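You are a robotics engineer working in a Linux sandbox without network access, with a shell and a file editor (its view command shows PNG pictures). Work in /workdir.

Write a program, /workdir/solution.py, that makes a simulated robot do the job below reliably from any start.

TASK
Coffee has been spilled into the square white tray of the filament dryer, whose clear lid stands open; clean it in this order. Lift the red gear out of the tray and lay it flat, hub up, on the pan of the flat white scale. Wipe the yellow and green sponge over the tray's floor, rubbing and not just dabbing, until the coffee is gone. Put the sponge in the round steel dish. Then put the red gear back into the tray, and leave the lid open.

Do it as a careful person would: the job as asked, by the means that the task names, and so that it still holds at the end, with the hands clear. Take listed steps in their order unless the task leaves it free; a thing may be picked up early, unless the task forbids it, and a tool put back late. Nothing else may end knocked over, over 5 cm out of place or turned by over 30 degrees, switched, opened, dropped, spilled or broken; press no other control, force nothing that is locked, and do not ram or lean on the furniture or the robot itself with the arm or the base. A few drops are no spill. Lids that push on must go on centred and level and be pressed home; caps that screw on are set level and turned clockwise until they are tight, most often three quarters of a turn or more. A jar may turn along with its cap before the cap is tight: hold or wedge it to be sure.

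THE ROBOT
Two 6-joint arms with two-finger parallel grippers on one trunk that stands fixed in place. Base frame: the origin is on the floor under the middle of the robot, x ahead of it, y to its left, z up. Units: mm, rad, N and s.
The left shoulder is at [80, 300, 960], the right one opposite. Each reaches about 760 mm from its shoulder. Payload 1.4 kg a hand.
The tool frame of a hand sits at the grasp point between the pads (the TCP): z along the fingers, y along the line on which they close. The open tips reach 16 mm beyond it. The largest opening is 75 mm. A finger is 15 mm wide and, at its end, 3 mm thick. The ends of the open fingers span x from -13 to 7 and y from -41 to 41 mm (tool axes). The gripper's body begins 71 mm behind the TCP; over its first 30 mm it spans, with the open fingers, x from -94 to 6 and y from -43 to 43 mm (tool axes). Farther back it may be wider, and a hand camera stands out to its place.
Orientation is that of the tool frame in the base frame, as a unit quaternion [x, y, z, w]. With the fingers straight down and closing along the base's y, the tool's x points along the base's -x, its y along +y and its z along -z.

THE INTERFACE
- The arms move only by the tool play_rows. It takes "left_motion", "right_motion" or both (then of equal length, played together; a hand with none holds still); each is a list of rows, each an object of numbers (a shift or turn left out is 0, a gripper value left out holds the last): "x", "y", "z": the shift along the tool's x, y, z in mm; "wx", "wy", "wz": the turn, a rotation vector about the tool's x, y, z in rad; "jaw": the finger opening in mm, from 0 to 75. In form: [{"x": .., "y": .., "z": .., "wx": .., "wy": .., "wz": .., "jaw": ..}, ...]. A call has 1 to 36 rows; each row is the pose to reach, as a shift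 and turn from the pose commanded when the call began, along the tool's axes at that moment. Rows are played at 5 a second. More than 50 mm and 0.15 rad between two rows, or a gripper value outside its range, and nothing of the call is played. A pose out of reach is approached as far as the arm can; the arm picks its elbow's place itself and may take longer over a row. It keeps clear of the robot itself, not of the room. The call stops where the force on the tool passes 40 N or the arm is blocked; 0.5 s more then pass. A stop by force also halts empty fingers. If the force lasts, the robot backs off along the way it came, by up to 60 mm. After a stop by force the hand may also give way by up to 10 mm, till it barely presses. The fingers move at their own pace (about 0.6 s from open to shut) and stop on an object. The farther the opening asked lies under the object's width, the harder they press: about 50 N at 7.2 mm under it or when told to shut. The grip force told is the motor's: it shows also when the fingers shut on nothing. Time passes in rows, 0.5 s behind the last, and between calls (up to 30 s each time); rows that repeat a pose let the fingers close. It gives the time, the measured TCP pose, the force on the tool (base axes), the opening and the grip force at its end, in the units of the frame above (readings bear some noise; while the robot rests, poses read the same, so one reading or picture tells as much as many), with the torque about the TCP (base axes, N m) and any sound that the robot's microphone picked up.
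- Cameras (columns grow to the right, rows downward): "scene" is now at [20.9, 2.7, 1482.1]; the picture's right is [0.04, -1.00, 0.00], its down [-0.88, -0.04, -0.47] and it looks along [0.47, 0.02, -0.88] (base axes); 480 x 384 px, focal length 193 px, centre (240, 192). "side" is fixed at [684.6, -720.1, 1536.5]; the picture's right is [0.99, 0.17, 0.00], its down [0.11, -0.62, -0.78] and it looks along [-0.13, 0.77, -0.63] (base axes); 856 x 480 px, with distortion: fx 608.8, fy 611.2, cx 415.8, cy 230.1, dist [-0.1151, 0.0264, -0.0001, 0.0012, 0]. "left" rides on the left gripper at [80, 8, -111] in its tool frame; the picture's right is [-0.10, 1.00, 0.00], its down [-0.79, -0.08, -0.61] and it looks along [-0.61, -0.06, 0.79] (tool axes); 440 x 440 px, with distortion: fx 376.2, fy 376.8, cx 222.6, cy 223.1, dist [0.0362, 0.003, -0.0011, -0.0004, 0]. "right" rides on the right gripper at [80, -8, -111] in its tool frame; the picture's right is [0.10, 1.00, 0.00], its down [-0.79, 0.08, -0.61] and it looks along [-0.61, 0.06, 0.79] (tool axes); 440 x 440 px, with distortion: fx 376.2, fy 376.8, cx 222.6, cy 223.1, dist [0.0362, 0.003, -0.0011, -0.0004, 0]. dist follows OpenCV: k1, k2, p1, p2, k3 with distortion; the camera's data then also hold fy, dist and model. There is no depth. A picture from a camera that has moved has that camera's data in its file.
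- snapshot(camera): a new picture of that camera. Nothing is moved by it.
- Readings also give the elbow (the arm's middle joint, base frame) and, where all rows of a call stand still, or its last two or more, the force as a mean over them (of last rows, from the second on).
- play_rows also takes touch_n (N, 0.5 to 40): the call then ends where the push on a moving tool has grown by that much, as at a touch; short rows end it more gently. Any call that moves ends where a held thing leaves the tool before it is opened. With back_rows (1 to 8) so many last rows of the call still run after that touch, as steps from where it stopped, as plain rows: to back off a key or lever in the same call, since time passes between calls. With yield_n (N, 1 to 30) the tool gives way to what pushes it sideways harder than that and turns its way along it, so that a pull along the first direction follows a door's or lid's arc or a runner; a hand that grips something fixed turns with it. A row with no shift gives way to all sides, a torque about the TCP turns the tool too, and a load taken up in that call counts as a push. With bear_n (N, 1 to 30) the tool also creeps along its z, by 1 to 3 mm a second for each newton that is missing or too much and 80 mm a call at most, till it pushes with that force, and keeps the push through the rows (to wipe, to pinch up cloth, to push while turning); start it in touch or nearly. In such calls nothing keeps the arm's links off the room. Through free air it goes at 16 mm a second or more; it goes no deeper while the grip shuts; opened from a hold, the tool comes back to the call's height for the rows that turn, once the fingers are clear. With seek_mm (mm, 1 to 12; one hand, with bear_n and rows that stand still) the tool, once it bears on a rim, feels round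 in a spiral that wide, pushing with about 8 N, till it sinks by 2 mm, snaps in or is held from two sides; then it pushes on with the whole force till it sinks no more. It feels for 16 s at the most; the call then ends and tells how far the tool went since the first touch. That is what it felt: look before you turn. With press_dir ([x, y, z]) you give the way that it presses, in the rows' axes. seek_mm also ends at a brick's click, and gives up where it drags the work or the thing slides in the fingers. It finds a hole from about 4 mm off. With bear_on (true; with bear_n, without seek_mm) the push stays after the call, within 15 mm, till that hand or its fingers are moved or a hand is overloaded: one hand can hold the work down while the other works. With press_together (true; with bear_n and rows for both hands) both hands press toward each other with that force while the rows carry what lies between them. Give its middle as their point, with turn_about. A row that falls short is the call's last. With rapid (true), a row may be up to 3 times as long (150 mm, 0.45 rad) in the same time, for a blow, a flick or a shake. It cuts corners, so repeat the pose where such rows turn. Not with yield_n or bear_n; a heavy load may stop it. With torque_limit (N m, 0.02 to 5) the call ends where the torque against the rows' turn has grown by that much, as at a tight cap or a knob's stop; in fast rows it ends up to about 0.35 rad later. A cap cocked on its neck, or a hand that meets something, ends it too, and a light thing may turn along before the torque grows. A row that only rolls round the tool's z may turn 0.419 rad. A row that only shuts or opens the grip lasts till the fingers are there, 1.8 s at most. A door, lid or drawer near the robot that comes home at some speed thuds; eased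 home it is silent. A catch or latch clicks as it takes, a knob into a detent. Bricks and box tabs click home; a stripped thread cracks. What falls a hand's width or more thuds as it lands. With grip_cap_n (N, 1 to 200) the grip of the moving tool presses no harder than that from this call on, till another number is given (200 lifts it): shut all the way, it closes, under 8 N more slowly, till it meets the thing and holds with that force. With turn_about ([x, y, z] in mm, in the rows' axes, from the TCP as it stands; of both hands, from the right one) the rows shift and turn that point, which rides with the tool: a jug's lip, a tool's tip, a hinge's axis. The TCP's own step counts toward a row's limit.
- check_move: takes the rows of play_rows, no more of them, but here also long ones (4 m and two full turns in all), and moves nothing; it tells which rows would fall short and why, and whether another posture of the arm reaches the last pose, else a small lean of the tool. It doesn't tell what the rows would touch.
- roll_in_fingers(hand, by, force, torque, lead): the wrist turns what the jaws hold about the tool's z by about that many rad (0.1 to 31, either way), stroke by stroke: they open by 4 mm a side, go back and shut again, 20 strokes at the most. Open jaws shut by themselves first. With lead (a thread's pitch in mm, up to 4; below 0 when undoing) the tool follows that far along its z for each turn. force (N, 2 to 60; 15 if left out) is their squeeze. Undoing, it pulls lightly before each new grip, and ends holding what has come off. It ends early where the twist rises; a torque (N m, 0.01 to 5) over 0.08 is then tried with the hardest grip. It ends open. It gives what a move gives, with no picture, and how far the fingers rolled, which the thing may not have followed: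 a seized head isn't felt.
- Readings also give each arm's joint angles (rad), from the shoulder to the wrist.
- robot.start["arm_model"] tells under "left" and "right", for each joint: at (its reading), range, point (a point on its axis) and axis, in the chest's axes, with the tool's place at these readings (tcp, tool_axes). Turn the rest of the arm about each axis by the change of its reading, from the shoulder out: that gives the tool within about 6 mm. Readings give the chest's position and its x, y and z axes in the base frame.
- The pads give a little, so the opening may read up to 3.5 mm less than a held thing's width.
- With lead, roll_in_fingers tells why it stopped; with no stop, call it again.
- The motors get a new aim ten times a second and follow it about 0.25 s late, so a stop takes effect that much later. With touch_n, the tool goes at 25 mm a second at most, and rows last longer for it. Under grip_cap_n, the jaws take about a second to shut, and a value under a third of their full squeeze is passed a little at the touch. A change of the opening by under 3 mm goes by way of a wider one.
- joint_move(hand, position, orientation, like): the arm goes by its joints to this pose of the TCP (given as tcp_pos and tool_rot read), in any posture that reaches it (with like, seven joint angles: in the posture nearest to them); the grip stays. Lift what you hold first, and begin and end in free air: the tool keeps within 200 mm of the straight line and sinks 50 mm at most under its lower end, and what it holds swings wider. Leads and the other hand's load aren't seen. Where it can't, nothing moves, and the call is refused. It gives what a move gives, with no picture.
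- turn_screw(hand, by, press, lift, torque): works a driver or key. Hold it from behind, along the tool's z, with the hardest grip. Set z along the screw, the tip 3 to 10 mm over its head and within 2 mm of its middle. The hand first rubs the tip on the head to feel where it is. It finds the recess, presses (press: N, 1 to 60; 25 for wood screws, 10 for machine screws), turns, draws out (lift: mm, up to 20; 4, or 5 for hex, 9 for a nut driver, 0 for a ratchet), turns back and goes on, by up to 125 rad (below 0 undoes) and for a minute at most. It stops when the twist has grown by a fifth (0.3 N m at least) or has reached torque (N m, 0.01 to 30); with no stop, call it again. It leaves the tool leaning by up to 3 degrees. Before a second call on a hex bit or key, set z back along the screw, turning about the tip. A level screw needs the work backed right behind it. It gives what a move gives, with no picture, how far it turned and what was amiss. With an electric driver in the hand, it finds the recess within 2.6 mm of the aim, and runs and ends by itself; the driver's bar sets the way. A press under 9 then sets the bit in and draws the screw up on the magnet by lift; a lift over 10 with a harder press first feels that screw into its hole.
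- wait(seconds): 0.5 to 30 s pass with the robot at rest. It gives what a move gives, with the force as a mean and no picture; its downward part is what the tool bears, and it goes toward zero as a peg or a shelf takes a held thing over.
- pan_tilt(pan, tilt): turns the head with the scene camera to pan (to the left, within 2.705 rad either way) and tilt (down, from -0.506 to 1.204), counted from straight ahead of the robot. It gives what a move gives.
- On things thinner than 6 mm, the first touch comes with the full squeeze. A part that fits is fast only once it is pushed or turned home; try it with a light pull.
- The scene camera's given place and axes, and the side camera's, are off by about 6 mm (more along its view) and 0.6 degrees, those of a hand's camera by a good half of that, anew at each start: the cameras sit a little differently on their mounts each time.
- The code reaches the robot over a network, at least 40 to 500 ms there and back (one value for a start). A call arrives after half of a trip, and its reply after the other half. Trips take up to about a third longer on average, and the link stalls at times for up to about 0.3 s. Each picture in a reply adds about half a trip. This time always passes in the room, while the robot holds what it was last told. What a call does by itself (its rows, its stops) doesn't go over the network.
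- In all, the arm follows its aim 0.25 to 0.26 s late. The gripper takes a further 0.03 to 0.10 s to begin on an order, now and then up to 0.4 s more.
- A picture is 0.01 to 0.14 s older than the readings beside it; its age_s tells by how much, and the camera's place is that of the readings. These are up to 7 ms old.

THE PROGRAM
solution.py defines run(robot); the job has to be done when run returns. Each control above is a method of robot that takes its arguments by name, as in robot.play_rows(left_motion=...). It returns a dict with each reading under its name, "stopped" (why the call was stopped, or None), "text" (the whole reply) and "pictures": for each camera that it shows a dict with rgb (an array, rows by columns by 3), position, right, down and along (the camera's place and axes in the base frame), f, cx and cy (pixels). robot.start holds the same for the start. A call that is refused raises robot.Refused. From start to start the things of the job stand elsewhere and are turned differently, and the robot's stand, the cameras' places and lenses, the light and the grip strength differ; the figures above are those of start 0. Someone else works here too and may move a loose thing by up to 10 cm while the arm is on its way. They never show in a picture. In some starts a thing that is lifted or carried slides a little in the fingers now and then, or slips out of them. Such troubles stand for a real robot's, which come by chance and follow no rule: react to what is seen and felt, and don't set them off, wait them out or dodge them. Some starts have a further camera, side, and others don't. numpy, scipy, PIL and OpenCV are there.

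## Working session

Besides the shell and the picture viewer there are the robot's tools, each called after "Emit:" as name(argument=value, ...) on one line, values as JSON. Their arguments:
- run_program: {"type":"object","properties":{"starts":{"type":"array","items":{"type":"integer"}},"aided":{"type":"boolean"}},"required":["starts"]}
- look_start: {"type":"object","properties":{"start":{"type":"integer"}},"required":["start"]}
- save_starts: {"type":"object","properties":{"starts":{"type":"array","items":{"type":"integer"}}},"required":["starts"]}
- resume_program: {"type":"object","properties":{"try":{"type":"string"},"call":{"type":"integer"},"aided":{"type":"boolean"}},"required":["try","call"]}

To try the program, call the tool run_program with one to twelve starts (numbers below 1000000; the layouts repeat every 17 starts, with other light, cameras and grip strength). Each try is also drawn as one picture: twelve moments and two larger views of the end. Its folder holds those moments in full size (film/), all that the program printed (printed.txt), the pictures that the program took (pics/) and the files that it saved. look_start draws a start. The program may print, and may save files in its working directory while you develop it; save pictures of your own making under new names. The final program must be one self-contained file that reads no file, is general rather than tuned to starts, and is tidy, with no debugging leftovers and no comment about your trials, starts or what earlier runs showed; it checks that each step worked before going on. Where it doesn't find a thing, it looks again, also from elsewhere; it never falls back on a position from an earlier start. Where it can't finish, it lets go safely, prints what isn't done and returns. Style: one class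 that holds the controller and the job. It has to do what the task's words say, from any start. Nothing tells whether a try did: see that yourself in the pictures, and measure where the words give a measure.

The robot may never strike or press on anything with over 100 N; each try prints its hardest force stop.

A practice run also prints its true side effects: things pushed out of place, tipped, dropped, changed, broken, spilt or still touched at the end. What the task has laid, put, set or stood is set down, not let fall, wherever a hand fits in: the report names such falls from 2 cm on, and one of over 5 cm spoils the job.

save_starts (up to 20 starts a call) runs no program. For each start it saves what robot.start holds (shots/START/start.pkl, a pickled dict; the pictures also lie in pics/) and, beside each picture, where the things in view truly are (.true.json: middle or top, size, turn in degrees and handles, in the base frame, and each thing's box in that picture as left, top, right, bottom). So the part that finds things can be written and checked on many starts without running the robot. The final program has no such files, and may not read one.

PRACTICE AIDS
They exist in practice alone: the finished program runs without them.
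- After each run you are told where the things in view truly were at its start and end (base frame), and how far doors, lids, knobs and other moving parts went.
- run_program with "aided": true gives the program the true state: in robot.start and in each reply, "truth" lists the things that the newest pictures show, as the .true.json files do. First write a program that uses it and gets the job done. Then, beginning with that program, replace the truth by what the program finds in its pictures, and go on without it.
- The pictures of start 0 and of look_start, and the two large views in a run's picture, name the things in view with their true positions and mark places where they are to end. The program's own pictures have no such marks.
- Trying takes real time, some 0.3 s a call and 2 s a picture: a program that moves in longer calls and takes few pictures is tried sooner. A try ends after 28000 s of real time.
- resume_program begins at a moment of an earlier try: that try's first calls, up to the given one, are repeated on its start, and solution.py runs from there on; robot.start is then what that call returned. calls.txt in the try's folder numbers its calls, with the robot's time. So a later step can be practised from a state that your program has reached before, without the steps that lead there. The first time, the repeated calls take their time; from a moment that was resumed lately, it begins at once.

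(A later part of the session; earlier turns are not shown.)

```bash
cd /workdir; sed -n 420,800p src/main.py
```

```text
            points = self.on_level(view, np.argwhere(blob)[:, ::-1], level + height)
            middle = points.mean(0)
            sight = middle - view.place
            pixel = (sight @ view.axes[:, 2]) ** 3 / view.focal.prod() / abs(sight[2])
            in_reach = min(apart(middle, base) for base in SHOULDER.values()) < 790 and middle[0] > 150
            if 0.45 < len(points) * pixel / area < 1.9 and apart(points, middle).max() < radius and in_reach:
                found.append(at_height(middle, level))
        return found

    def spot_gears(self, view, level):
        return self.spots(view, self.red(view), level, 7, np.pi * GEAR_RADIUS ** 2, 1.7 * GEAR_RADIUS)

    def spot_sponges(self, view, level):
        length, width, height = SPONGE
        return self.spots(view, self.spongy(view), level, height / 2, 1.1 * length * width, length)

    def spot_tray(self, view):
        """The tray around the gear, with its y axis toward the bluish lid."""
        fits = [self.match_box(view, (95, 95), TRAY_RIM, patch(gear, 90, 10), np.arange(0, 90, 10))
                for gear in self.spot_gears(view, TRAY_FLOOR)]
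        centre, yaw, score = max(fits, key=lambda fit: fit[2], default=(None, 0, 0))
        if score < 0.45:
            return None
        lid = np.array([[x, 98 + 0.27 * z, TRAY_RIM + z] for x in (-60, 0, 60) for z in (50, 140)])

        def warmth(angle):
            return np.median(self.sample(view.warmth, self.project(view, lid @ yawed(angle).T + centre)))

        return at_height(centre, TRAY_FLOOR), min(yaw + np.arange(-180, 180, 90), key=warmth)

    def beside_tray(self, half, step):
        centres = patch(self.tray, half, step)
        return centres[(np.abs(self.in_tray(centres))[:, :2].max(1) > 155) & (centres[:, 0] > 200)]

    def spot_pan(self, view):
        """The middle of the scale's pan, and the heading from the display to it."""
        centre, yaw, score = self.match_box(view, (85, 110), PAN, self.beside_tray(380, 12),
                                            np.arange(0, 180, 12))
        if score < 0.38:
            return None
        strip = np.array([[y, x, PAN] for x in range(-64, 65, 4) for y in range(-96, -67, 4)])

        def likelihood(angle):
            if self.pan_yaw is not None:
                return ahead(angle) @ ahead(self.pan_yaw)
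            return self.sample(view.light, self.project(view, strip @ yawed(angle).T + centre)).std()

        heading = max(yaw + 90, yaw - 90, key=likelihood)
        return at_height(centre + 18 * ahead(heading), PAN), heading

    def spot_dish(self, view):
        """The dish: an even grey floor inside a dark wall with a bright far rim."""
        def pairs(gap):
            floor, side, far = (np.r_[a:b:10, -a:-b:-10] for a, b in ((25, 176), (45, 116), (5, 26)))
            return np.array([np.vstack([arc(58 - s * gap, DISH_FLOOR, floor),
                                        arc(72 + s * gap, DISH_RIM, side),
                                        arc(58 + s * 10, DISH_RIM, far)]) for s in (1, -1)])

        seen = np.ones_like(view.light)
        dryer = np.vstack([arc(139, z, self.tray_yaw + np.arange(45, 360, 90)) for z in (BENCH, TRAY_RIM)])
        corners = self.project(view, dryer + at_height(self.tray, 0)).round().astype(np.int32)
        cv2.fillConvexPoly(seen, cv2.convexHull(corners), 0)
        image = view.light - 1.5 * view.warmth
        centres = self.beside_tray(420, 6)
        centres = centres[apart(centres, SHOULDER["right"]) < 850]
        soft = cv2.GaussianBlur(image, (0, 0), 0.8)
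        scores = np.max([self.contrast(view, soft, pairs(8), centres, yaw, 0.15, seen)
                         for yaw in (-25, -10)], 0)
        inside = np.vstack([ring(radius, DISH_FLOOR, 12) for radius in (12, 28, 44)])
        floor = self.sample(view.light, self.project(view, inside + centres[:, None]))
        around = ring(160, BENCH, 40) + at_height(self.tray, 0)
        bench = np.median(self.sample(view.light, self.project(view, around)))
        grey = np.median(floor, 1)
        scores -= 3 * np.maximum(np.abs(floor - grey[:, None]).mean(1) - 0.065, 0)
        scores -= 1.5 * np.maximum(np.abs(grey - bench + 0.28) - 0.14, 0)
        if scores.max() < 0.38:
            return None
        best = centres[scores.argmax()]
        centres = patch(best, 12, 1.5)
        fine = self.contrast(view, image, pairs(5), centres, bearing(best - view.place), 0.3, seen)
        return at_height(centres[fine.argmax()], DISH_FLOOR)

    def find(self, name, spot):
        """Look from each pose of the head till spot finds the thing."""
        for number in range(len(HEAD_POSES)):
            found = spot(self.overview(number))
            if found is not None:
                return found
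        raise RuntimeError(f"the {name} is not to be seen")

    def in_tray(self, points):
        return (points - self.tray) @ yawed(self.tray_yaw)

    def from_tray(self, x, y, z=0.0):
        return self.tray + yawed(self.tray_yaw) @ [x, y, z]

    def in_sight(self, view, points):
        """Which points are not hidden by the walls of the tray that they lie in."""
        over = points + (view.place - points) * (TRAY_RIM - points[:, 2:]) / (view.place[2] - points[:, 2:])
        inside, clear = (np.abs(self.in_tray(p))[:, :2].max(1) < TRAY_INNER - 3 for p in (points, over))
        return ~inside | (clear & (view.place[2] > TRAY_RIM))

    # ------------------------------------------ measuring with a hand camera

    def calibrate_mount(self, view):
        """Find how the camera sits on the hand, from where the open fingertips show against all backdrops."""
        hand = view.camera
        self.backdrops[hand].append(cv2.GaussianBlur(view.light, (0, 0), 0.8))
        image = np.mean(self.backdrops[hand], 0)
        tcp, tool = self.pose(hand)
        outline = np.vstack([np.linspace([6.5, 2.25, 15], [6.5, 6.3, -8], 10),
                             np.linspace([-4.9, 0, 14], [-23, 0, -8], 10), [[6.5, 1.7, 13.7]] * 4])
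        outline[:, 1] += self.state[hand + "_opening"] / 2
        outward = np.repeat([[0, 1, 0], [0, -1, 0], [1, 0, 1]], [10, 10, 4], 0)
        points, outward = (np.vstack([part, part * [1, -1, 1]]) @ tool.T for part in (outline, outward))
        points += tcp
        normal = self.project(view, points + outward) - self.project(view, points)
        normal *= 2 / np.linalg.norm(normal, axis=1, keepdims=True)
        mount = np.zeros(3)
        for half, step, deep in ((9, 0.5, np.arange(-13.5, 14, 1.5)), (0.6, 0.15, np.arange(-1.5, 1.6, 0.5))):
            trials = mount + np.array([[x, y, z] for x, y in grid(half, step) for z in deep])
            pixels = self.project(view, points - ((trials - self.mount[hand]) @ view.axes.T)[:, None])
            rise = self.sample(image, pixels + normal) - self.sample(image, pixels - normal)
            mount = trials[np.argmax(np.tanh(rise / 1.2).mean(1) - 0.0003 * (trials ** 2).sum(1))]
        view.place = view.place + view.axes @ (mount - self.mount[hand])
        self.mount[hand] = mount

    @staticmethod
    def tray_edges(eye):
        """The tray's edges that an eye sees: rows of point, direction and kind."""
        def line(a, b, spacing, kind):
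            length = np.linalg.norm(np.subtract(b, a))
            points = np.linspace(a, b, int(length / spacing))
            return np.c_[points, np.tile(np.r_[np.subtract(b, a) / length, kind], (len(points), 1))]

        rim = TRAY_RIM - TRAY_FLOOR
        rows = []
        for x in (np.arange(14) - 6.5) * SLOT_PITCH:
            rows += [line([x, -59, 0], [x, 59, 0], 13, LINE),
                     [[x, 70 * end, 0, 0, end, 0, END] for end in (-1, 1, -1, 1)]]
        floor = np.vstack(rows)
        over = floor[:, :3] + (eye - floor[:, :3]) * rim / eye[2]
        rows = [floor[np.abs(over[:, :2]).max(1) < TRAY_INNER - 2]]
        for side in map(yawed, (0, 90, 180, 270)):
            rows.append(line(side @ [TRAY_INNER, 79, rim], side @ [TRAY_INNER, -79, rim], 5.8, STEP))
            if eye @ side[:, 0] < TRAY_OUTER:
                rows.append(line(side @ [TRAY_OUTER, -79, rim], side @ [TRAY_OUTER, 79, rim], 5.8, STEP))
        return np.vstack(rows)

    def place_edges(self, view, axes, origin):
        """The tray's edges for this pose: points, pixels, normals, and which are lines."""
        edges = self.tray_edges((view.place - origin) @ axes)
        points = edges[:, :3] @ axes.T + origin
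        pixels = self.project(view, points)
        along = self.project(view, points + edges[:, 3:6] @ axes.T) - pixels
        along /= np.linalg.norm(along, axis=1, keepdims=True) + 1e-9
        normals = np.where(edges[:, 6:] == END, along, along[:, ::-1] * [1, -1])
        return points, pixels, normals, edges[:, 6] == LINE

    @staticmethod
    def edge_maps(view, free, sigma):
        soft = cv2.GaussianBlur(view.light, (0, 0), sigma)
        gy, gx = np.gradient(soft)
        curve = [cv2.Sobel(soft, -1, 2, 0, ksize=1), 2 * np.gradient(gx, axis=0),
                 cv2.Sobel(soft, -1, 0, 2, ksize=1)]
        return np.dstack([gx, gy]) * sigma * free[..., None], np.dstack(curve) * sigma ** 2 * free[..., None]

    def edge_strength(self, maps, pixels, normals, lines):
        nx, ny = normals.T
        step = np.einsum("nkc,nc->nk", self.sample(maps[0], pixels), normals)
        ridge = np.einsum("nkc,nc->nk", self.sample(maps[1], pixels), np.c_[nx * nx, nx * ny, ny * ny])
        return np.where(lines[:, None], ridge, step) / 0.02

    def snap_tray(self, view, maps, free, axes, origin, spans):
        """Draw a pose of the tray onto the picture's edges: (merit, share hit, axes, origin)."""
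        level, pivot = yawed(self.tray_yaw), self.pose(view.camera)[0]
        spread = np.repeat([0.05, 12.0], 3)
        for span in spans:
            placed = self.place_edges(view, axes, origin)
            shown = self.sample(free, placed[1]) > 0.9
            if shown.sum() < 60:
                return -1e3, 0.0, axes, origin
            points, pixels, normals, lines = (part[shown] for part in placed)
            steps = np.linspace(-span, span, min(4 * span, 30) + 1)
            strength = self.edge_strength(maps, pixels[:, None] + steps[:, None] * normals[:, None],
                                          normals, lines)
            before, middle, after = strength[:, :-2], strength[:, 1:-1], strength[:, 2:]
            peaks = ((middle >= before) & (middle > after)) * np.tanh(middle / 3)
            best = (peaks * np.exp(-(steps[1:-1] / span) ** 2)).argmax(1)
            peak, a, b, c = (m[np.arange(len(best)), best] for m in (peaks, before, middle, after))
            weight = (peak > 0.11) * np.tanh(b / 1.5)
            miss = steps[best + 1] + (steps[1] - steps[0]) / 2 * np.clip(
                (a - c) / np.minimum(a - 2 * b + c, -1e-9), -1, 1)
            slope = ((self.project(view, points + 0.1 * np.eye(3)[:, None]) - pixels) * normals).sum(2).T * 10
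            about = origin + axes @ level.T @ (pivot - self.tray)
            jacobian = np.c_[np.cross(points - about, slope), slope]
            pull = np.r_[turn_of(level @ axes.T), pivot - about]
            change = np.zeros(6)
            for _ in range(4):
                left = (miss - jacobian @ change) / max(1, span / 2)
                trust = weight / (1 + left ** 2) ** 2 / max(1, span / 4) ** 2
                change = np.linalg.solve(jacobian.T * trust @ jacobian + np.diag(spread ** -2),
                                         jacobian.T @ (trust * miss) + pull / spread ** 2)
            axes = turn(change[:3]) @ axes
            origin = about + change[3:] + turn(change[:3]) @ (origin - about)
        hit = weight * np.exp(-((miss - jacobian @ change) / 1.2) ** 2)
        return (hit - 0.3).sum() - 0.5 * np.sum((pull / spread) ** 2), hit.mean(), axes, origin

    def fit_tray(self, view):
        """The pose in which a hand camera sees the tray: (share of edges hit, axes, origin)."""
        free = self.unhidden(view)
        coarse, fine = self.edge_maps(view, free, 2.2), self.edge_maps(view, free, 1.3)
        shifts, sight = grid(84, 3), self.tray - view.place
        starts = [(yawed(self.tray_yaw), self.tray)]
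        for roll, farther in grid(0.06, 0.06):
            axes = turn(roll * sight / np.linalg.norm(sight)) @ yawed(self.tray_yaw)
            origin = self.tray + farther * sight
            _, pixels, normals, lines = (part[::2] for part in self.place_edges(view, axes, origin))
            strength = np.tanh(self.edge_strength(coarse, pixels[:, None] + shifts, normals, lines) / 2)
            score = np.maximum(strength[~lines], 0).sum(0) + 0.5 * np.abs(strength[lines]).sum(0)
            table = score.reshape(int(np.sqrt(len(score))), -1).astype(np.float32)
            peaks = np.flatnonzero(table >= cv2.dilate(table, np.ones((3, 3), np.uint8)))
            for shift in shifts[peaks[np.argsort(-score[peaks])[:4]]]:
                depth = (origin - view.place) @ view.axes[:, 2]
                starts.append((axes, origin + view.axes[:, :2] @ (shift * depth / view.focal)))
        fits = []
        for _ in range(3):
            fits += [self.snap_tray(view, fine, free, *start, (16, 16, 12, 8, 5, 3, 2)) for start in starts]
            axes, origin = max(fits, key=lambda fit: fit[0])[2:]
            starts = [(axes, origin + SLOT_PITCH * axes @ ahead(a)) for a in (0, 90, 180, 270)]
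        return self.snap_tray(view, fine, free, axes, origin, (3, 2, 2))[1:]

    def register(self, hand, heading, aim):
        """Measure on the tray by how much the hand's readings are off."""
        for back, height in ((80, 135), (105, 150), (60, 120), (90, 170)):
            place = at_height(aim - back * ahead(heading), TRAY_FLOOR + height)
            tilt = self.least_tilt(hand, [place], heading, 5)
            self.move(hand, place, posture(heading, tilt), within=(15, 15, 15), jaw=OPEN, step=45)
            view = self.look(hand)
            self.calibrate_mount(view)
            share, axes, origin = self.fit_tray(view)
            if share > 0.58:
                tcp, tool = self.pose(hand)
                error = yawed(self.tray_yaw) @ axes.T
                self.offset[hand] += self.tray + error @ (tcp - origin) - tcp
                self.twist[hand] = self.reading(hand)[1].T @ error @ tool
                view.place = self.tray + error @ (view.place - origin)
                view.axes = error @ view.axes
                return view
        raise RuntimeError(f"the {hand} hand's camera does not make out the tray")

    def fit_outline(self, view, blob, shape, axes, origin, spread):
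        """Fit a convex shape to a blob's outline: (axes, origin, share of the outline met)."""
        contours = cv2.findContours(blob.astype(np.uint8), cv2.RETR_EXTERNAL, cv2.CHAIN_APPROX_NONE)[0]
        contour = max(contours, key=len)[:, 0]
        ways = ring(view.focal[0], 0)[:, :2].T
        extent = self.sights(view, contour)[:, :2] @ ways
        column, row = contour[extent.argmax(0)].T
        points = shape @ axes.T + origin
        outermost = points[(self.project(view, points) @ ways).argmax(0)]
        shown = (self.unhidden(view)[row, column] > 0.5) & self.in_sight(view, outermost)
        if shown.sum() < 20:
            return axes, origin, 0.0
        extent, ways = extent.max(0)[shown] + 0.4, ways[:, shown]
        spread, change = np.array(spread, float), np.zeros(6)

        def miss(x):
            local = (shape @ (turn(x[:3]) @ axes).T + origin + x[3:] - view.place) @ view.axes
            return (local[:, :2] / local[:, 2:] @ ways).max(0) - extent

        for soft in (40, 30, 20, 12, 8, 5, 3, 2, 1.5, 1.2, 1.2):
            now = miss(change)
            jacobian = np.stack([(miss(change + e) - now) / e.sum()
                                 for e in np.diag(np.repeat([1e-4, 0.02], 3))], 1)
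            trust = 1 / (1 + (now / np.where(now > 0, soft, 3 * soft)) ** 2) ** 2
            change -= np.linalg.solve(jacobian.T * trust @ jacobian + np.diag(spread ** -2),
                                      jacobian.T @ (trust * now) + change / spread ** 2)
        return turn(change[:3]) @ axes, origin + change[3:], (np.abs(miss(change)) < 2).sum() / 72

    def measure(self, view, mask, shape, guesses, spread):
        """The best of the guessed (axes, origin), refined: (axes, origin, share met), or None."""
        fits = []
        for axes, origin in guesses:
            middle = origin + axes @ shape.mean(0)
            outline = cv2.convexHull(self.project(view, shape @ axes.T + origin).astype(np.float32))
            for blob in self.blobs(mask, np.clip(0.12 * cv2.contourArea(outline), 150, 2400)):
                shift = self.on_level(view, np.argwhere(blob)[:, ::-1].mean(0), middle[2])[0] - middle
                if np.linalg.norm(shift) < 160:
                    starts = [origin, origin + shift] if np.linalg.norm(shift) > 12 else [origin]
                    fits += [self.fit_outline(view, blob, shape, axes, start, spread) for start in starts]
        return max((fit for fit in fits if fit[2] > 0.25), key=lambda fit: fit[2], default=None)

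    def measure_gear(self, view, origin):
        shape = np.vstack([ring(GEAR_RADIUS, 0), ring(GEAR_RADIUS, GEAR_DISC), ring(HUB_RADIUS, HUB_TOP, 24)])
        return self.measure(view, self.red(view), shape, [(np.eye(3), origin)], [0.01, 0.01, 0.01, 30, 30, 4])

    def measure_sponge(self, view, guesses, lean=0.012, height=3.0):
        shape = np.vstack([ring(8, 0, 24) + (SPONGE / 2 - [8, 8, 0]) * [i, j, k]
                           for i in (-1, 1) for j in (-1, 1) for k in (-1, 1)])
        return self.measure(view, self.spongy(view), shape, guesses, [lean, lean, 0.4, 30, 30, height])

    def coffee(self, view):
        """The points between the floor's dark slots that are tinted brown, in the tray's axes."""
        lands = np.array([[k * SLOT_PITCH + x, y, 0] for k in range(-7, 8) for x in (-1.5, 1.5)
                          for y in range(-78, 79, 2)])
        points = lands @ yawed(self.tray_yaw).T + self.tray
        pixels = self.project(view, points)
        shown = self.in_sight(view, points) & (self.sample(self.unhidden(view), pixels) > 0.9)
        tint = self.sample(cv2.GaussianBlur(view.yellow, (0, 0), 1.2), pixels)
        return lands[shown & (tint > np.median(tint[shown]) + 0.085)]

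    # ------------------------------------------------------- handling things

    def level_at(self, point):
        """The height of what a thing lies on at this place."""
        if np.abs(self.in_tray(point)[:2]).max() < TRAY_OUTER:
            return TRAY_FLOOR
        if np.all(np.abs((point - self.pan) @ yawed(self.pan_yaw) + [18, 0, 0])[:2] < (110, 85)):
            return PAN
        return DISH_FLOOR if apart(point, self.dish) < 65 else BENCH

    def nearest(self, name, spots, near):
        """Find a thing from the head: the nearest of its spots that fits the level it is seen on."""
        def best(view):
            found = [spot for level in (TRAY_FLOOR, PAN, DISH_FLOOR, BENCH) for spot in spots(view, level)
                     if apart(spot, near) < 300]
            return min(found, default=None,
                       key=lambda spot: apart(spot, near) + 5 * abs(self.level_at(spot) - spot[2]))

        return self.find(name, best)

    def holds(self, hand):
        """Whether the hand still has what it took: the gear's hub or the squeezed sponge."""
        least, most = (9, 21) if hand == "left" else (15, 66)
        return self.held[hand] is not None and least < self.state[hand + "_opening"] < most

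    def take_hold(self, hand, foot, upright, force):
        """Close the fingers on a thing, and note how its foot and its upright axis sit in them."""
        self.grip(hand, 0, grip_cap_n=force)
        place, axes = self.pose(hand)
        self.held[hand] = SimpleNamespace(place=place, axes=axes, foot=(foot - place) @ axes,
                                          tilt=int(np.degrees(np.arccos(-axes[:, 2] @ upright))))
        return self.holds(hand)

    def carry(self, hand, place, axes):
        """Take what is held, clear of the tray's rim, to over this pose."""
        height = TRAY_RIM + (22 if hand == "left" else 32) - (axes @ self.held[hand].foot)[2]
        over = at_height(place, height)
        if apart(over, self.pose(hand)[0]) < 10:
            return self.rise(hand, height, axes) and self.holds(hand)
        return (self.rise(hand, height) and self.holds(hand)
                and self.move(hand, over, axes, step=30) and self.holds(hand))

    def set_down(self, hand, place, axes, depths):
        """Lower what is held till it rests. False if it is lost, or meets something too early."""
        return (self.move(hand, place + 16 * UP, axes, within=(4, 4, 8), step=18) and self.holds(hand)
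                and self.touch_down(hand, place, axes, depths) and self.holds(hand)
                and self.pose(hand)[0][2] < place[2] + 20)

    def let_go(self, hand):
        """Open the fingers, and take the hand out of the head's sight."""
        if not self.holds(hand):
            self.relax(hand)
        self.held[hand] = None
        self.grip(hand, HUB_JAW if hand == "left" else OPEN)
        self.park(hand)

    def handle(self, hand, take, action):
        """Do something with a thing in the hand, picking it up anew whenever it gets lost."""
        for _ in range(ATTEMPTS):
            if (self.holds(hand) or take()) and action():
                return
            if not self.holds(hand):
                self.let_go(hand)
        raise RuntimeError(f"the {hand} hand did not manage its step")

    # -------------------------------------------------------------- the gear

    def find_gear(self):
        self.gear = self.nearest("gear", self.spot_gears, self.gear)
```

```bash
cd /workdir; sed -n 800,1142p src/main.py
```

```text
    @staticmethod
    def over_hub(gear, axes):
        """The tool's place with the hub between its fingertips, and these on the disc."""
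        return at_height(gear - axes @ [-1.0, 0.0, 9.5], gear[2] + GEAR_DISC - (FINGERTIPS @ axes[2]).min())

    def gear_posture(self, goal):
        """A posture that suits both the gear's place and its goal; a bent elbow steers more finely."""
        options = []
        for swing in range(-45, 61, 15):
            for tilt in range(12, 54, 2):
                for bank in (0, 8):
                    axes = posture(self.tray_yaw + swing, tilt, bank)
                    places = [self.over_hub(point, axes) for point in (self.gear, goal)]
                    bend = min(self.ease("left", place, axes) for place in places)
                    cost = tilt + 2 * max(tilt - 28, 0) + abs(swing) / 3 + 3 * bank + 50 * max(0.8 - bend, 0)
                    if bend > 0.4:
                        options.append((cost, places[0], axes))
        best = self.best_pose("left", options, HUB_JAW)
        if best is None:
            raise RuntimeError("the gear lies where the hand can't get at it")
        return best[2]

    def follow_gear(self, doubt):
        """Measure the gear anew with the hand's camera. False if it doesn't show where it should."""
        view = self.look("left")
        seen = self.measure_gear(view, self.gear)
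        if seen is None:
            return self.in_sight(view, ring(GEAR_RADIUS, GEAR_DISC) + self.gear).mean() < 0.6
        if seen[2] > 0.45 or apart(seen[1], self.gear) < doubt:
            self.gear = seen[1]
        return True

    def take_gear(self, goal):
        """Stand the fingertips on the gear's disc, steering by the hand's camera, and pinch the hub."""
        self.find_gear()
        hand, axes, planned = "left", self.gear_posture(goal), self.gear
        level = yawed(bearing(axes[:, 1]) - 90)
        back = max(((self.gear[2] - TRAVEL) * axes[2, 0] - 38) / -axes[2, 2], 10)
        lookout = at_height(self.gear - back * level[:, 0], TRAVEL)
        if not (self.rise(hand, TRAVEL) and self.move(hand, lookout, axes, within=(12, 12, 12), jaw=HUB_JAW)):
            return False
        heights = [24, 10, 0]
        for look in range(10):
            if not self.follow_gear(3 if look else 160) or apart(self.gear, planned) > 20:
                return False
            place, tool = self.over_hub(self.gear, axes), self.pose(hand)[0]
            if not heights:
                if np.all(np.abs((tool - place) @ level) < (3.2, 7, 5.5)):
                    return self.take_hold(hand, self.gear, UP, HUB_GRIP)
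                heights = [12, 0]
            height = heights.pop(0)
            if tool[2] > TRAY_RIM + 25 and self.gear[2] < TRAY_FLOOR - 15:
                self.move(hand, at_height(place, TRAY_RIM + 15), axes)
            if height:
                moved = self.move(hand, place + height * UP, axes, within=(2.5, 4, 8), tries=2, step=10)
            else:
                moved = self.play(hand, place, axes, step=4) and self.bear_down(hand, SEATING_FORCE)
            if not moved:
                return False
        return False

    def lay_gear(self, goal):
        """Set the held gear down at the place that goal() tells, and see that it lies there."""
        hand, held = "left", self.held["left"]
        for _ in range(3):
            self.gear = goal()
            place = self.gear - held.axes @ held.foot
            if not self.carry(hand, place, held.axes):
                return False
            if apart(goal(), self.gear) < 10:
                break
        if not self.set_down(hand, place, held.axes, (8, 16, 24)):
            return False
        self.let_go(hand)
        self.find_gear()
        return apart(self.gear, goal()) < 35

    def put_gear(self, goal):
        self.handle("left", lambda: self.take_gear(goal()), lambda: self.lay_gear(goal))

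    def on_pan(self):
        """The pan's middle, as the head sees it now."""
        pan = self.spot_pan(self.overview())
        if pan is not None and 10 < apart(pan[0], self.pan) < 140:
            self.pan, self.pan_yaw = pan
        return self.pan

    # ------------------------------------------------------------ the sponge

    def find_sponge(self):
        self.sponge = self.nearest("sponge", self.spot_sponges, self.sponge)

    def size_up_sponge(self):
        """Look at the whole sponge from above: its axes and middle, flat, on its side or leaning."""
        hand, radial = "right", bearing(self.sponge - SHOULDER["right"])
        guesses = [(yawed(yaw) @ turn([roll, 0, 0]), self.sponge + size / 2 * UP)
                   for roll, size in ((0, SPONGE[2]), (np.pi / 2, SPONGE[1])) for yaw in range(0, 180, 45)]
        best, merit = None, 0.35
        for heading in (radial, radial + 35, radial - 35):
            near = at_height(self.sponge - 90 * ahead(heading), TRAVEL)
            axes = posture(heading, self.least_tilt(hand, [near], heading, 10))
            place = guesses[0][1] - axes @ [-32, 0, 157]
            place[2] = max(place[2], TRAVEL)
            if merit > 0.6 or not self.move(hand, place, axes, within=(15, 15, 15), jaw=OPEN):
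                break
            view = self.look(hand)
            for lean, height, doubt in ((0.012, 3, 0.0), (0.4, 15, 0.15)):
                seen = self.measure_sponge(view, guesses, lean, height)
                if seen is not None and seen[2] - doubt > merit:
                    best, merit = seen[:2], seen[2] - doubt
        return best

    @staticmethod
    def upright(axes, end):
        """The sponge's axes with x toward one end and z up, and its height along that z."""
        k = 1 + np.abs(axes[2, 1:]).argmax()
        x, z = end * axes[:, 0], np.sign(axes[2, k]) * axes[:, k]
        return np.c_[x, np.cross(z, x), z], SPONGE[k]

    def on_sponge(self, axes, middle, end, tilt, back):
        """The tool's pose with the fingers astride the sponge, so far behind its middle."""
        frame, height = self.upright(axes, end)
        return middle + frame @ [-back, 0, height / 2 - 9], frame @ posture(0, tilt)

    def wiping_tilt(self, back):
        heading = self.tray_yaw + 85
        places = [self.tray - back * ahead(heading) + 25 * side * ahead(heading + 90) + 23 * UP
                  for side in (-1, 1)]
        return self.least_tilt("right", places, heading)

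    def sponge_grasp(self, axes, middle):
        """The end to point at, the tilt and the grip point that also suit the tray and the dish."""
        radial = bearing(self.dish - SHOULDER["right"])
        far = self.least_tilt("right", [at_height(self.dish - 18 * ahead(radial), DISH_RIM)], radial)
        back = np.interp(far, (50, 68), (8, 22))
        wanted = min(max(self.wiping_tilt(back), far - 6), 46)
        options = []
        for end in (1, -1):
            swing = abs((bearing(end * axes[:, 0]) - radial + 180) % 360 - 180)
            options += [(abs(tilt - wanted) + abs(back - grip) / 2 + swing / 10,
                         *self.on_sponge(axes, middle, end, tilt, grip), (end, tilt, grip))
                        for tilt in range(0, 64) for grip in (back, 0, -20, 30) if swing < 125]
        best = self.best_pose("right", options, OPEN)
        if best is None:
            raise RuntimeError("the sponge lies where the hand can't get at it")
        return best[3]

    def take_sponge(self):
        """Pinch the sponge between its long sides, steering by the hand's camera."""
        hand = "right"
        self.find_sponge()
        planned = seen = self.rise(hand, TRAVEL) and self.size_up_sponge()
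        if not planned:
            return False
        grasp = self.sponge_grasp(*planned)
        place, axes = self.on_sponge(*planned, *grasp)
        if not self.move(hand, at_height(place - 20 * axes[:, 2], TRAVEL + 15), axes, within=(15, 15, 15)):
            return False
        for look, height in enumerate((50, 28, 28, 28, 28)):
            if not self.move(hand, place + height * UP, axes, within=(6, 1.5, 4), step=18):
                return False
            seen = self.measure_sponge(self.look(hand), [seen[:2]])
            if seen is None or apart(seen[1], planned[1]) > 25 or seen[0][:, 0] @ planned[0][:, 0] < 0.94:
                return False
            place, axes = self.on_sponge(*seen[:2], *grasp)
            if look and abs((self.pose(hand)[0] - place - height * UP) @ axes[:, 1]) < 2:
                break
        for height, within in ((12, (6, 2, 5)), (0, (6, 3, 2.5))):
            free = self.move(hand, place + height * UP, axes, within=within, tries=3, step=12)
            if not free or self.pose(hand)[0][2] > place[2] + height + 7:
                return False
        frame, height = self.upright(seen[0], 1)
        return self.take_hold(hand, seen[1] - height / 2 * frame[:, 2], frame[:, 2], SPONGE_GRIP)

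    @staticmethod
    def strokes(stain):
        """Places for the sponge's middle in the tray: to and fro along x, in lanes that cover the stain."""
        (x0, y0), (x1, y1) = stain[:, :2].min(0), stain[:, :2].max(0)
        x, y = np.clip([(x0 + x1) / 2, (y0 + y1) / 2], [-32, -24], [32, 24])
        left, right = np.clip([min(x0 + 4, x - 22), max(x1 - 4, x + 22)], -54, 54)
        near, far = np.clip([min(y0 + 16, y - 10), max(y1 - 16, y + 10)], -34, 34)
        return [(side, lane) for lane in np.linspace(far, near, int((far - near) / 17) + 2)
                for side in (left, right)]

    def rub(self, stain):
        """Press the sponge on the tray's floor and rub it to and fro over the stain."""
        hand, held, heading = "right", self.held["right"], self.tray_yaw + 85
        back, _, down = posture(0, held.tilt) @ held.foot
        axes = posture(heading, max(held.tilt, self.wiping_tilt(back)))
        middle, jaw = self.from_tray(0, 0, -down) - back * ahead(heading), self.state[hand + "_opening"]

        def with_room(aim):
            cuts = sorted(grid(9, 3) + 9, key=np.linalg.norm)
            ways = (middle + self.from_tray(*(aim - np.sign(aim) * cut)) - self.tray for cut in cuts)
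            return next((p for p in ways if self.clearance(p, axes, jaw) > 3), middle)

        places = [with_room(aim) for aim in self.strokes(stain)]
        place = (np.mean(places, 0) + middle) / 2
        self.sponge = self.tray
        if not (self.carry(hand, place, axes) and self.move(hand, place + 14 * UP, axes, step=18)):
            return False
        if not self.play(hand, place, axes, step=6, push=-WIPING_FORCE / 2 * UP):
            return False
        for goal in places + places[-2::-1] + [place]:
            way = at_height(goal - self.pose(hand)[0], 0)
            push = WIPING_FORCE * (0.4 * way / max(np.linalg.norm(way), 10) - UP)
            if not (self.holds(hand) and self.play(hand, goal, axes, step=22, push=push)):
                return False
        return self.play(hand, place + 20 * UP, axes, step=10) and self.holds(hand)

    def inspect_tray(self):
        """The coffee that the left hand's camera sees on the tray's floor."""
        stain = self.coffee(self.register("left", self.tray_yaw, self.tray))
        self.park("left")
        return stain

    def wipe(self):
        stain = self.coffee(self.register("right", self.tray_yaw + 90, self.from_tray(0, -20)))
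        self.park("right")
        if not len(stain):
            stain = patch(np.zeros(2), 50, 50)
        for _ in range(5):
            self.handle("right", self.take_sponge,
                        lambda: self.rub(stain) and self.carry("right", *self.dish_pose()))
            stain = self.inspect_tray()
            if len(stain) < 3:
                return
        raise RuntimeError("coffee is left in the tray")

    def dish_pose(self):
        """The pose that holds the sponge lowest and most central in the dish."""
        held, radial = self.held["right"], bearing(self.dish - SHOULDER["right"])
        options = []
        for swing in range(-40, 41, 8):
            for tilt in range(held.tilt - 4, 74, 2):
                axes = posture(radial + swing, tilt)
                lowest = BENCH + 7 - (BODY @ axes[2]).min()
                for short in (0, 5, 10, 15, 20, 25):
                    place = self.dish - axes @ held.foot - short * ahead(radial)
                    gap = max(lowest - place[2], SPONGE[0] / 2 * np.sin(np.radians(tilt - held.tilt)) - 6, 0)
                    cost = gap + short + 0.3 * abs(tilt - held.tilt) + 0.1 * abs(swing)
                    options.append((cost, place + gap * UP, axes))
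        best = self.best_pose("right", options, OPEN)
        if best is None:
            raise RuntimeError("the dish stands out of reach")
        return best[1:3]

    def dish_has_moved(self):
        """Lift the held sponge out of the head's line of sight, and look for the dish anew."""
        self.rise("right", TRAVEL + 70)
        dish = self.spot_dish(self.overview())
        if dish is None or not 12 < apart(dish, self.dish) < 140:
            return False
        self.dish = dish
        return True

    def lay_sponge(self):
        """Set the held sponge down in the dish, and see that it lies there."""
        hand = "right"
        self.sponge = self.dish
        place, axes = self.dish_pose()
        if not self.carry(hand, place, axes):
            return False
        dish = self.spot_dish(self.overview())
        if (dish is None or apart(dish, self.dish) > 28) and self.dish_has_moved():
            return False
        room = place[2] + (BODY @ axes[2]).min() - BENCH
        if not self.set_down(hand, place, axes, (0, min(room - 5, 9))):
            if self.holds(hand):
                self.dish_has_moved()
            return False
        self.let_go(hand)
        self.find_sponge()
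        return apart(self.sponge, self.dish) < 38

    def put_sponge(self):
        self.handle("right", self.take_sponge, self.lay_sponge)

    # --------------------------------------------------------------- the job

    def survey(self):
        for hand in PARK:
            self.grip(hand, OPEN)
            self.calibrate_mount(self.look(hand))
            self.park(hand)
            self.calibrate_mount(self.look(hand))
        self.tray, self.tray_yaw = self.find("tray", self.spot_tray)
        self.pan, self.pan_yaw = self.find("scale", self.spot_pan)
        self.dish = self.find("dish", self.spot_dish)
        self.gear, self.sponge = self.tray, (self.tray + self.dish) / 2
        self.find_gear()
        self.find_sponge()
        self.home = (self.gear + self.tray) / 2
        self.register("left", self.tray_yaw, self.home)
        self.park("left")

    def review(self):
        """See that the sponge still lies in the dish and the gear in the tray, or put them back."""
        self.find_sponge()
        if apart(self.sponge, self.dish) > 48:
            self.put_sponge()
        self.find_gear()
        if self.level_at(self.gear) != TRAY_FLOOR:
            self.put_gear(lambda: self.home)

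    def give_up(self):
        """Set down what the hands hold where they took it, and clear them away."""
        for hand in PARK:
            held = self.held[hand]
            for _ in range(3):
                try:
                    if self.holds(hand) and self.carry(hand, held.place, held.axes):
                        rests = self.set_down(hand, held.place, held.axes, (0, 8))
                    else:
                        rests = False
                    if rests or not self.holds(hand):
                        self.let_go(hand)
                        break
                except self.robot.Refused:
                    continue
            else:
                print(f"The {hand} hand could not be freed and cleared away.")

    def job(self):
        steps = {"look over the bench": self.survey,
                 "lay the gear on the scale": lambda: self.put_gear(self.on_pan),
                 "wipe the tray clean": self.wipe,
                 "put the sponge in the dish": self.put_sponge,
                 "put the gear back into the tray": lambda: self.put_gear(lambda: self.home),
                 "check the result": self.review}
        for number, step in enumerate(steps.values()):
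            try:
                step()
            except (RuntimeError, self.robot.Refused) as trouble:
                self.give_up()
                print(f"Stopped: {trouble}. Not done: {'; '.join(list(steps)[number:])}.")
                return
        print("All steps are done.")


def run(robot):
    TrayCleaner(robot).job()
```

```bash
cd /workdir; cat src/e8.py; cat src/debug.py; cat build.sh; cat dev/show.py; cat dev/summ.py
```

```text
def experiment(c):
    # practice only: the gear at the extremes of the tray
    c.survey()
    for xy in ((42,45),(-57,-42),(32,57),(5,-40),(-57,57),(45,5),(-57,10),None):
        n=c.n;k=sum(l.startswith('    best_pose') for l in c.lines);c.note('####',xy)
        try: c.put_gear(c.on_pan if xy is None else lambda:c.from_tray(*xy));o='ok'
        except RuntimeError as e: o=str(e);c.give_up()
        print(xy,o,'calls',c.n-n,'tries',sum(l.startswith('    best_pose') for l in c.lines)-k,'at',c.in_tray(c.gear)[:2].round())


import pickle as _pickle, traceback as _tb, sys as _sys
class Debug(TrayCleaner):
    def __init__(self, robot):
        self.lines = []; self.log = [('start', robot.start)]; self.n = 0; self.truth = {}
        super().__init__(robot)
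    def note(self, *a):
        self.lines.append(' '.join(np.array2string(np.asarray(x), precision=1, suppress_small=True, separator=',').replace(' ', '') if isinstance(x, (np.ndarray, list, tuple)) else ('%.2f' % x if isinstance(x, (float, np.floating)) else str(x)) for x in a))
    def call(self, name, **k):
        r = super().call(name, **k); self.n += 1
        f = _sys._getframe(1); st = []
        while f and f.f_code.co_name not in ('run', 'job'):
            if f.f_code.co_name not in st and f.f_code.co_name not in ('call', 'send', 'handle', 'play', 'move', 'look', 'f', '<lambda>', 'overview'): st.append(f.f_code.co_name)
            f = f.f_back
        self.where = '<'.join(st[:2])
        self.log.append((f'{self.n} {self.where}', {a: b for a, b in r.items() if a != 'text' or r.get('stopped') or 'bear_n' in k}))
        for t in r.get('truth') or []: self.truth[t['name']] = t
        if name == 'snapshot': self.note(self.n, 'snap', k['camera'], self.where)
        return r
    def play(self, hand, place, axes, **k):
        path = [(place, axes)]
        p0 = self.pose(hand)[0]
        ok = super().play(hand, place, axes, **k); p, R = self.pose(hand); r = self.state
        self.note(self.n, '%.1fs' % r['time_s'], hand[0], self.where, 'to', path[-1][0].round(), 'd', np.linalg.norm(path[-1][0] - p0).round(), 'err', p - path[-1][0], np.degrees(np.linalg.norm(turn_of(R @ path[-1][1].T))).round(1), 'F', r[hand + '_ft_force'], 'jaw', r[hand + '_opening'], r[hand + '_grip_force'], 'bend', self.joints(hand, p, R)[2], (r['stopped'] or '')[:75])
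        return ok
    def set_down(self, hand, *a):
        self.look(hand); ok = super().set_down(hand, *a); self.look(hand); self.look('scene'); self.note('    set_down', ok, 'rest', self.pose(hand)[0][2] - a[0][2]); return ok
    def save(self):
        open('log.txt', 'w').write('\n'.join(self.lines) + '\n')
        _pickle.dump(self.log, open('log.pkl', 'wb'))
        _pickle.dump({k: v for k, v in self.__dict__.items() if k not in ('robot', 'state', 'log', 'lines') and not callable(v)}, open('state.pkl', 'wb'))
def _wrap(name, show):
    base = getattr(TrayCleaner, name)
    def f(self, *a, **k):
        r = base(self, *a, **k); self.note('   ', name, *show(self, r, a)); return r
    setattr(Debug, name, f)
_wrap('fit_tray', lambda s, r, a: [r[0]])
_wrap('calibrate_mount', lambda s, r, a: [s.mount[a[0].camera]])
_wrap('register', lambda s, r, a: [s.offset[a[0]], np.degrees(turn_of(s.twist[a[0]]))])
_wrap('measure', lambda s, r, a: [None] if r is None else [r[1], np.degrees(turn_of(r[0])), r[2], 'tool', (r[1] - s.pose(a[0].camera)[0]) @ s.pose(a[0].camera)[1]])
_wrap('grip', lambda s, r, a: [s.n, a[1], r, s.state[a[0] + '_grip_force'], s.pose(a[0])[0], (s.state['stopped'] or '')[:75]])
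_wrap('find', lambda s, r, a: [a[0], *(r if isinstance(r, tuple) else [r])])
_wrap('coffee', lambda s, r, a: [len(r), *([r.min(0)[:2], r.max(0)[:2]] if len(r) else [])])
_wrap('spot_pan', lambda s, r, a: r or [r])
_wrap('spot_dish', lambda s, r, a: [r])
_wrap('best_pose', lambda s, r, a: [None] if r is None else [r[0], r[1], 'head', bearing(r[2][:, 1]) - 90, 'tilt', np.degrees(np.arccos(-r[2][2, 2])), 'gap', s.clearance(r[1], r[2], a[2]), 'bend', s.ease(a[0], r[1], r[2]), *r[3:]])
def run(robot):
    c = Debug(robot)
    try:
        if 'experiment' in globals(): experiment(c)
        else: c.job()
    except Exception:
        print(_tb.format_exc()[-900:])
    finally: c.save()
#!/bin/sh
# build.sh [extra files]: practice build with logging
cd /workdir; cat src/main.py src/debug.py "$@" > solution.py
import sys,pickle,numpy as np,cv2
from PIL import Image
# show.py run n n n ... : pictures of those calls
run=sys.argv[1];L=pickle.load(open(f'runs/{run}/log.pkl','rb'));T=[]
for a in sys.argv[2:]:
    n,_,cam=a.partition(':')
    for t,r in L[1:]:
        if t.split()[0]==n:
            for k,p in r.get('pictures',{}).items():
                if cam and k!=cam: continue
                im=np.asarray(p['rgb'])
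                if k=='scene': im=cv2.resize(im[60:260,150:350],(400,400),interpolation=cv2.INTER_CUBIC)
                im=cv2.resize(im,(int(im.shape[1]*400/im.shape[0]),400)).copy()
                cv2.putText(im,t[:30],(4,16),0,.5,(255,255,0),1);T.append(im)
cols=min(len(T),3);T+=[np.zeros_like(T[0])]*(-len(T)%cols)
Image.fromarray(np.vstack([np.hstack(T[i:i+cols]) for i in range(0,len(T),cols)])).save('v/a.png')
import sys,re,glob
for run in sorted(sum((glob.glob('runs/'+a) for a in sys.argv[1:]),[])):
    T=open(run+'/log.txt').read().splitlines()
    cof=[l.split()[1] for l in T if l.startswith('    coffee')]
    takes=[l.split()[3] for l in T if l.startswith('    grip') and l.split()[2]=='0']
    finds=''.join(l.split()[1][0] for l in T if l.startswith('    find'))
    stops=[l.split()[0]+':'+l.split(' bend ')[1][5:45] for l in T if ' bend ' in l and ' err ' in l and len(l.split(' bend ')[1].strip())>5]
    sd=[l.split()[1][0]+l.split()[3] for l in T if l.startswith('    set_down')]
    shares=[float(l.split()[1]) for l in T if l.startswith('    fit_tray')]
    tools=[l.split('tool ')[1] for l in T if l.startswith('    fit_outline')]
    print(run[5:],'coffee',*cof,'| grips',*takes,'|',finds,'| down',*sd,'| tray>=%.2f(%d)'%(min(shares),len(shares)),*stops)
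```

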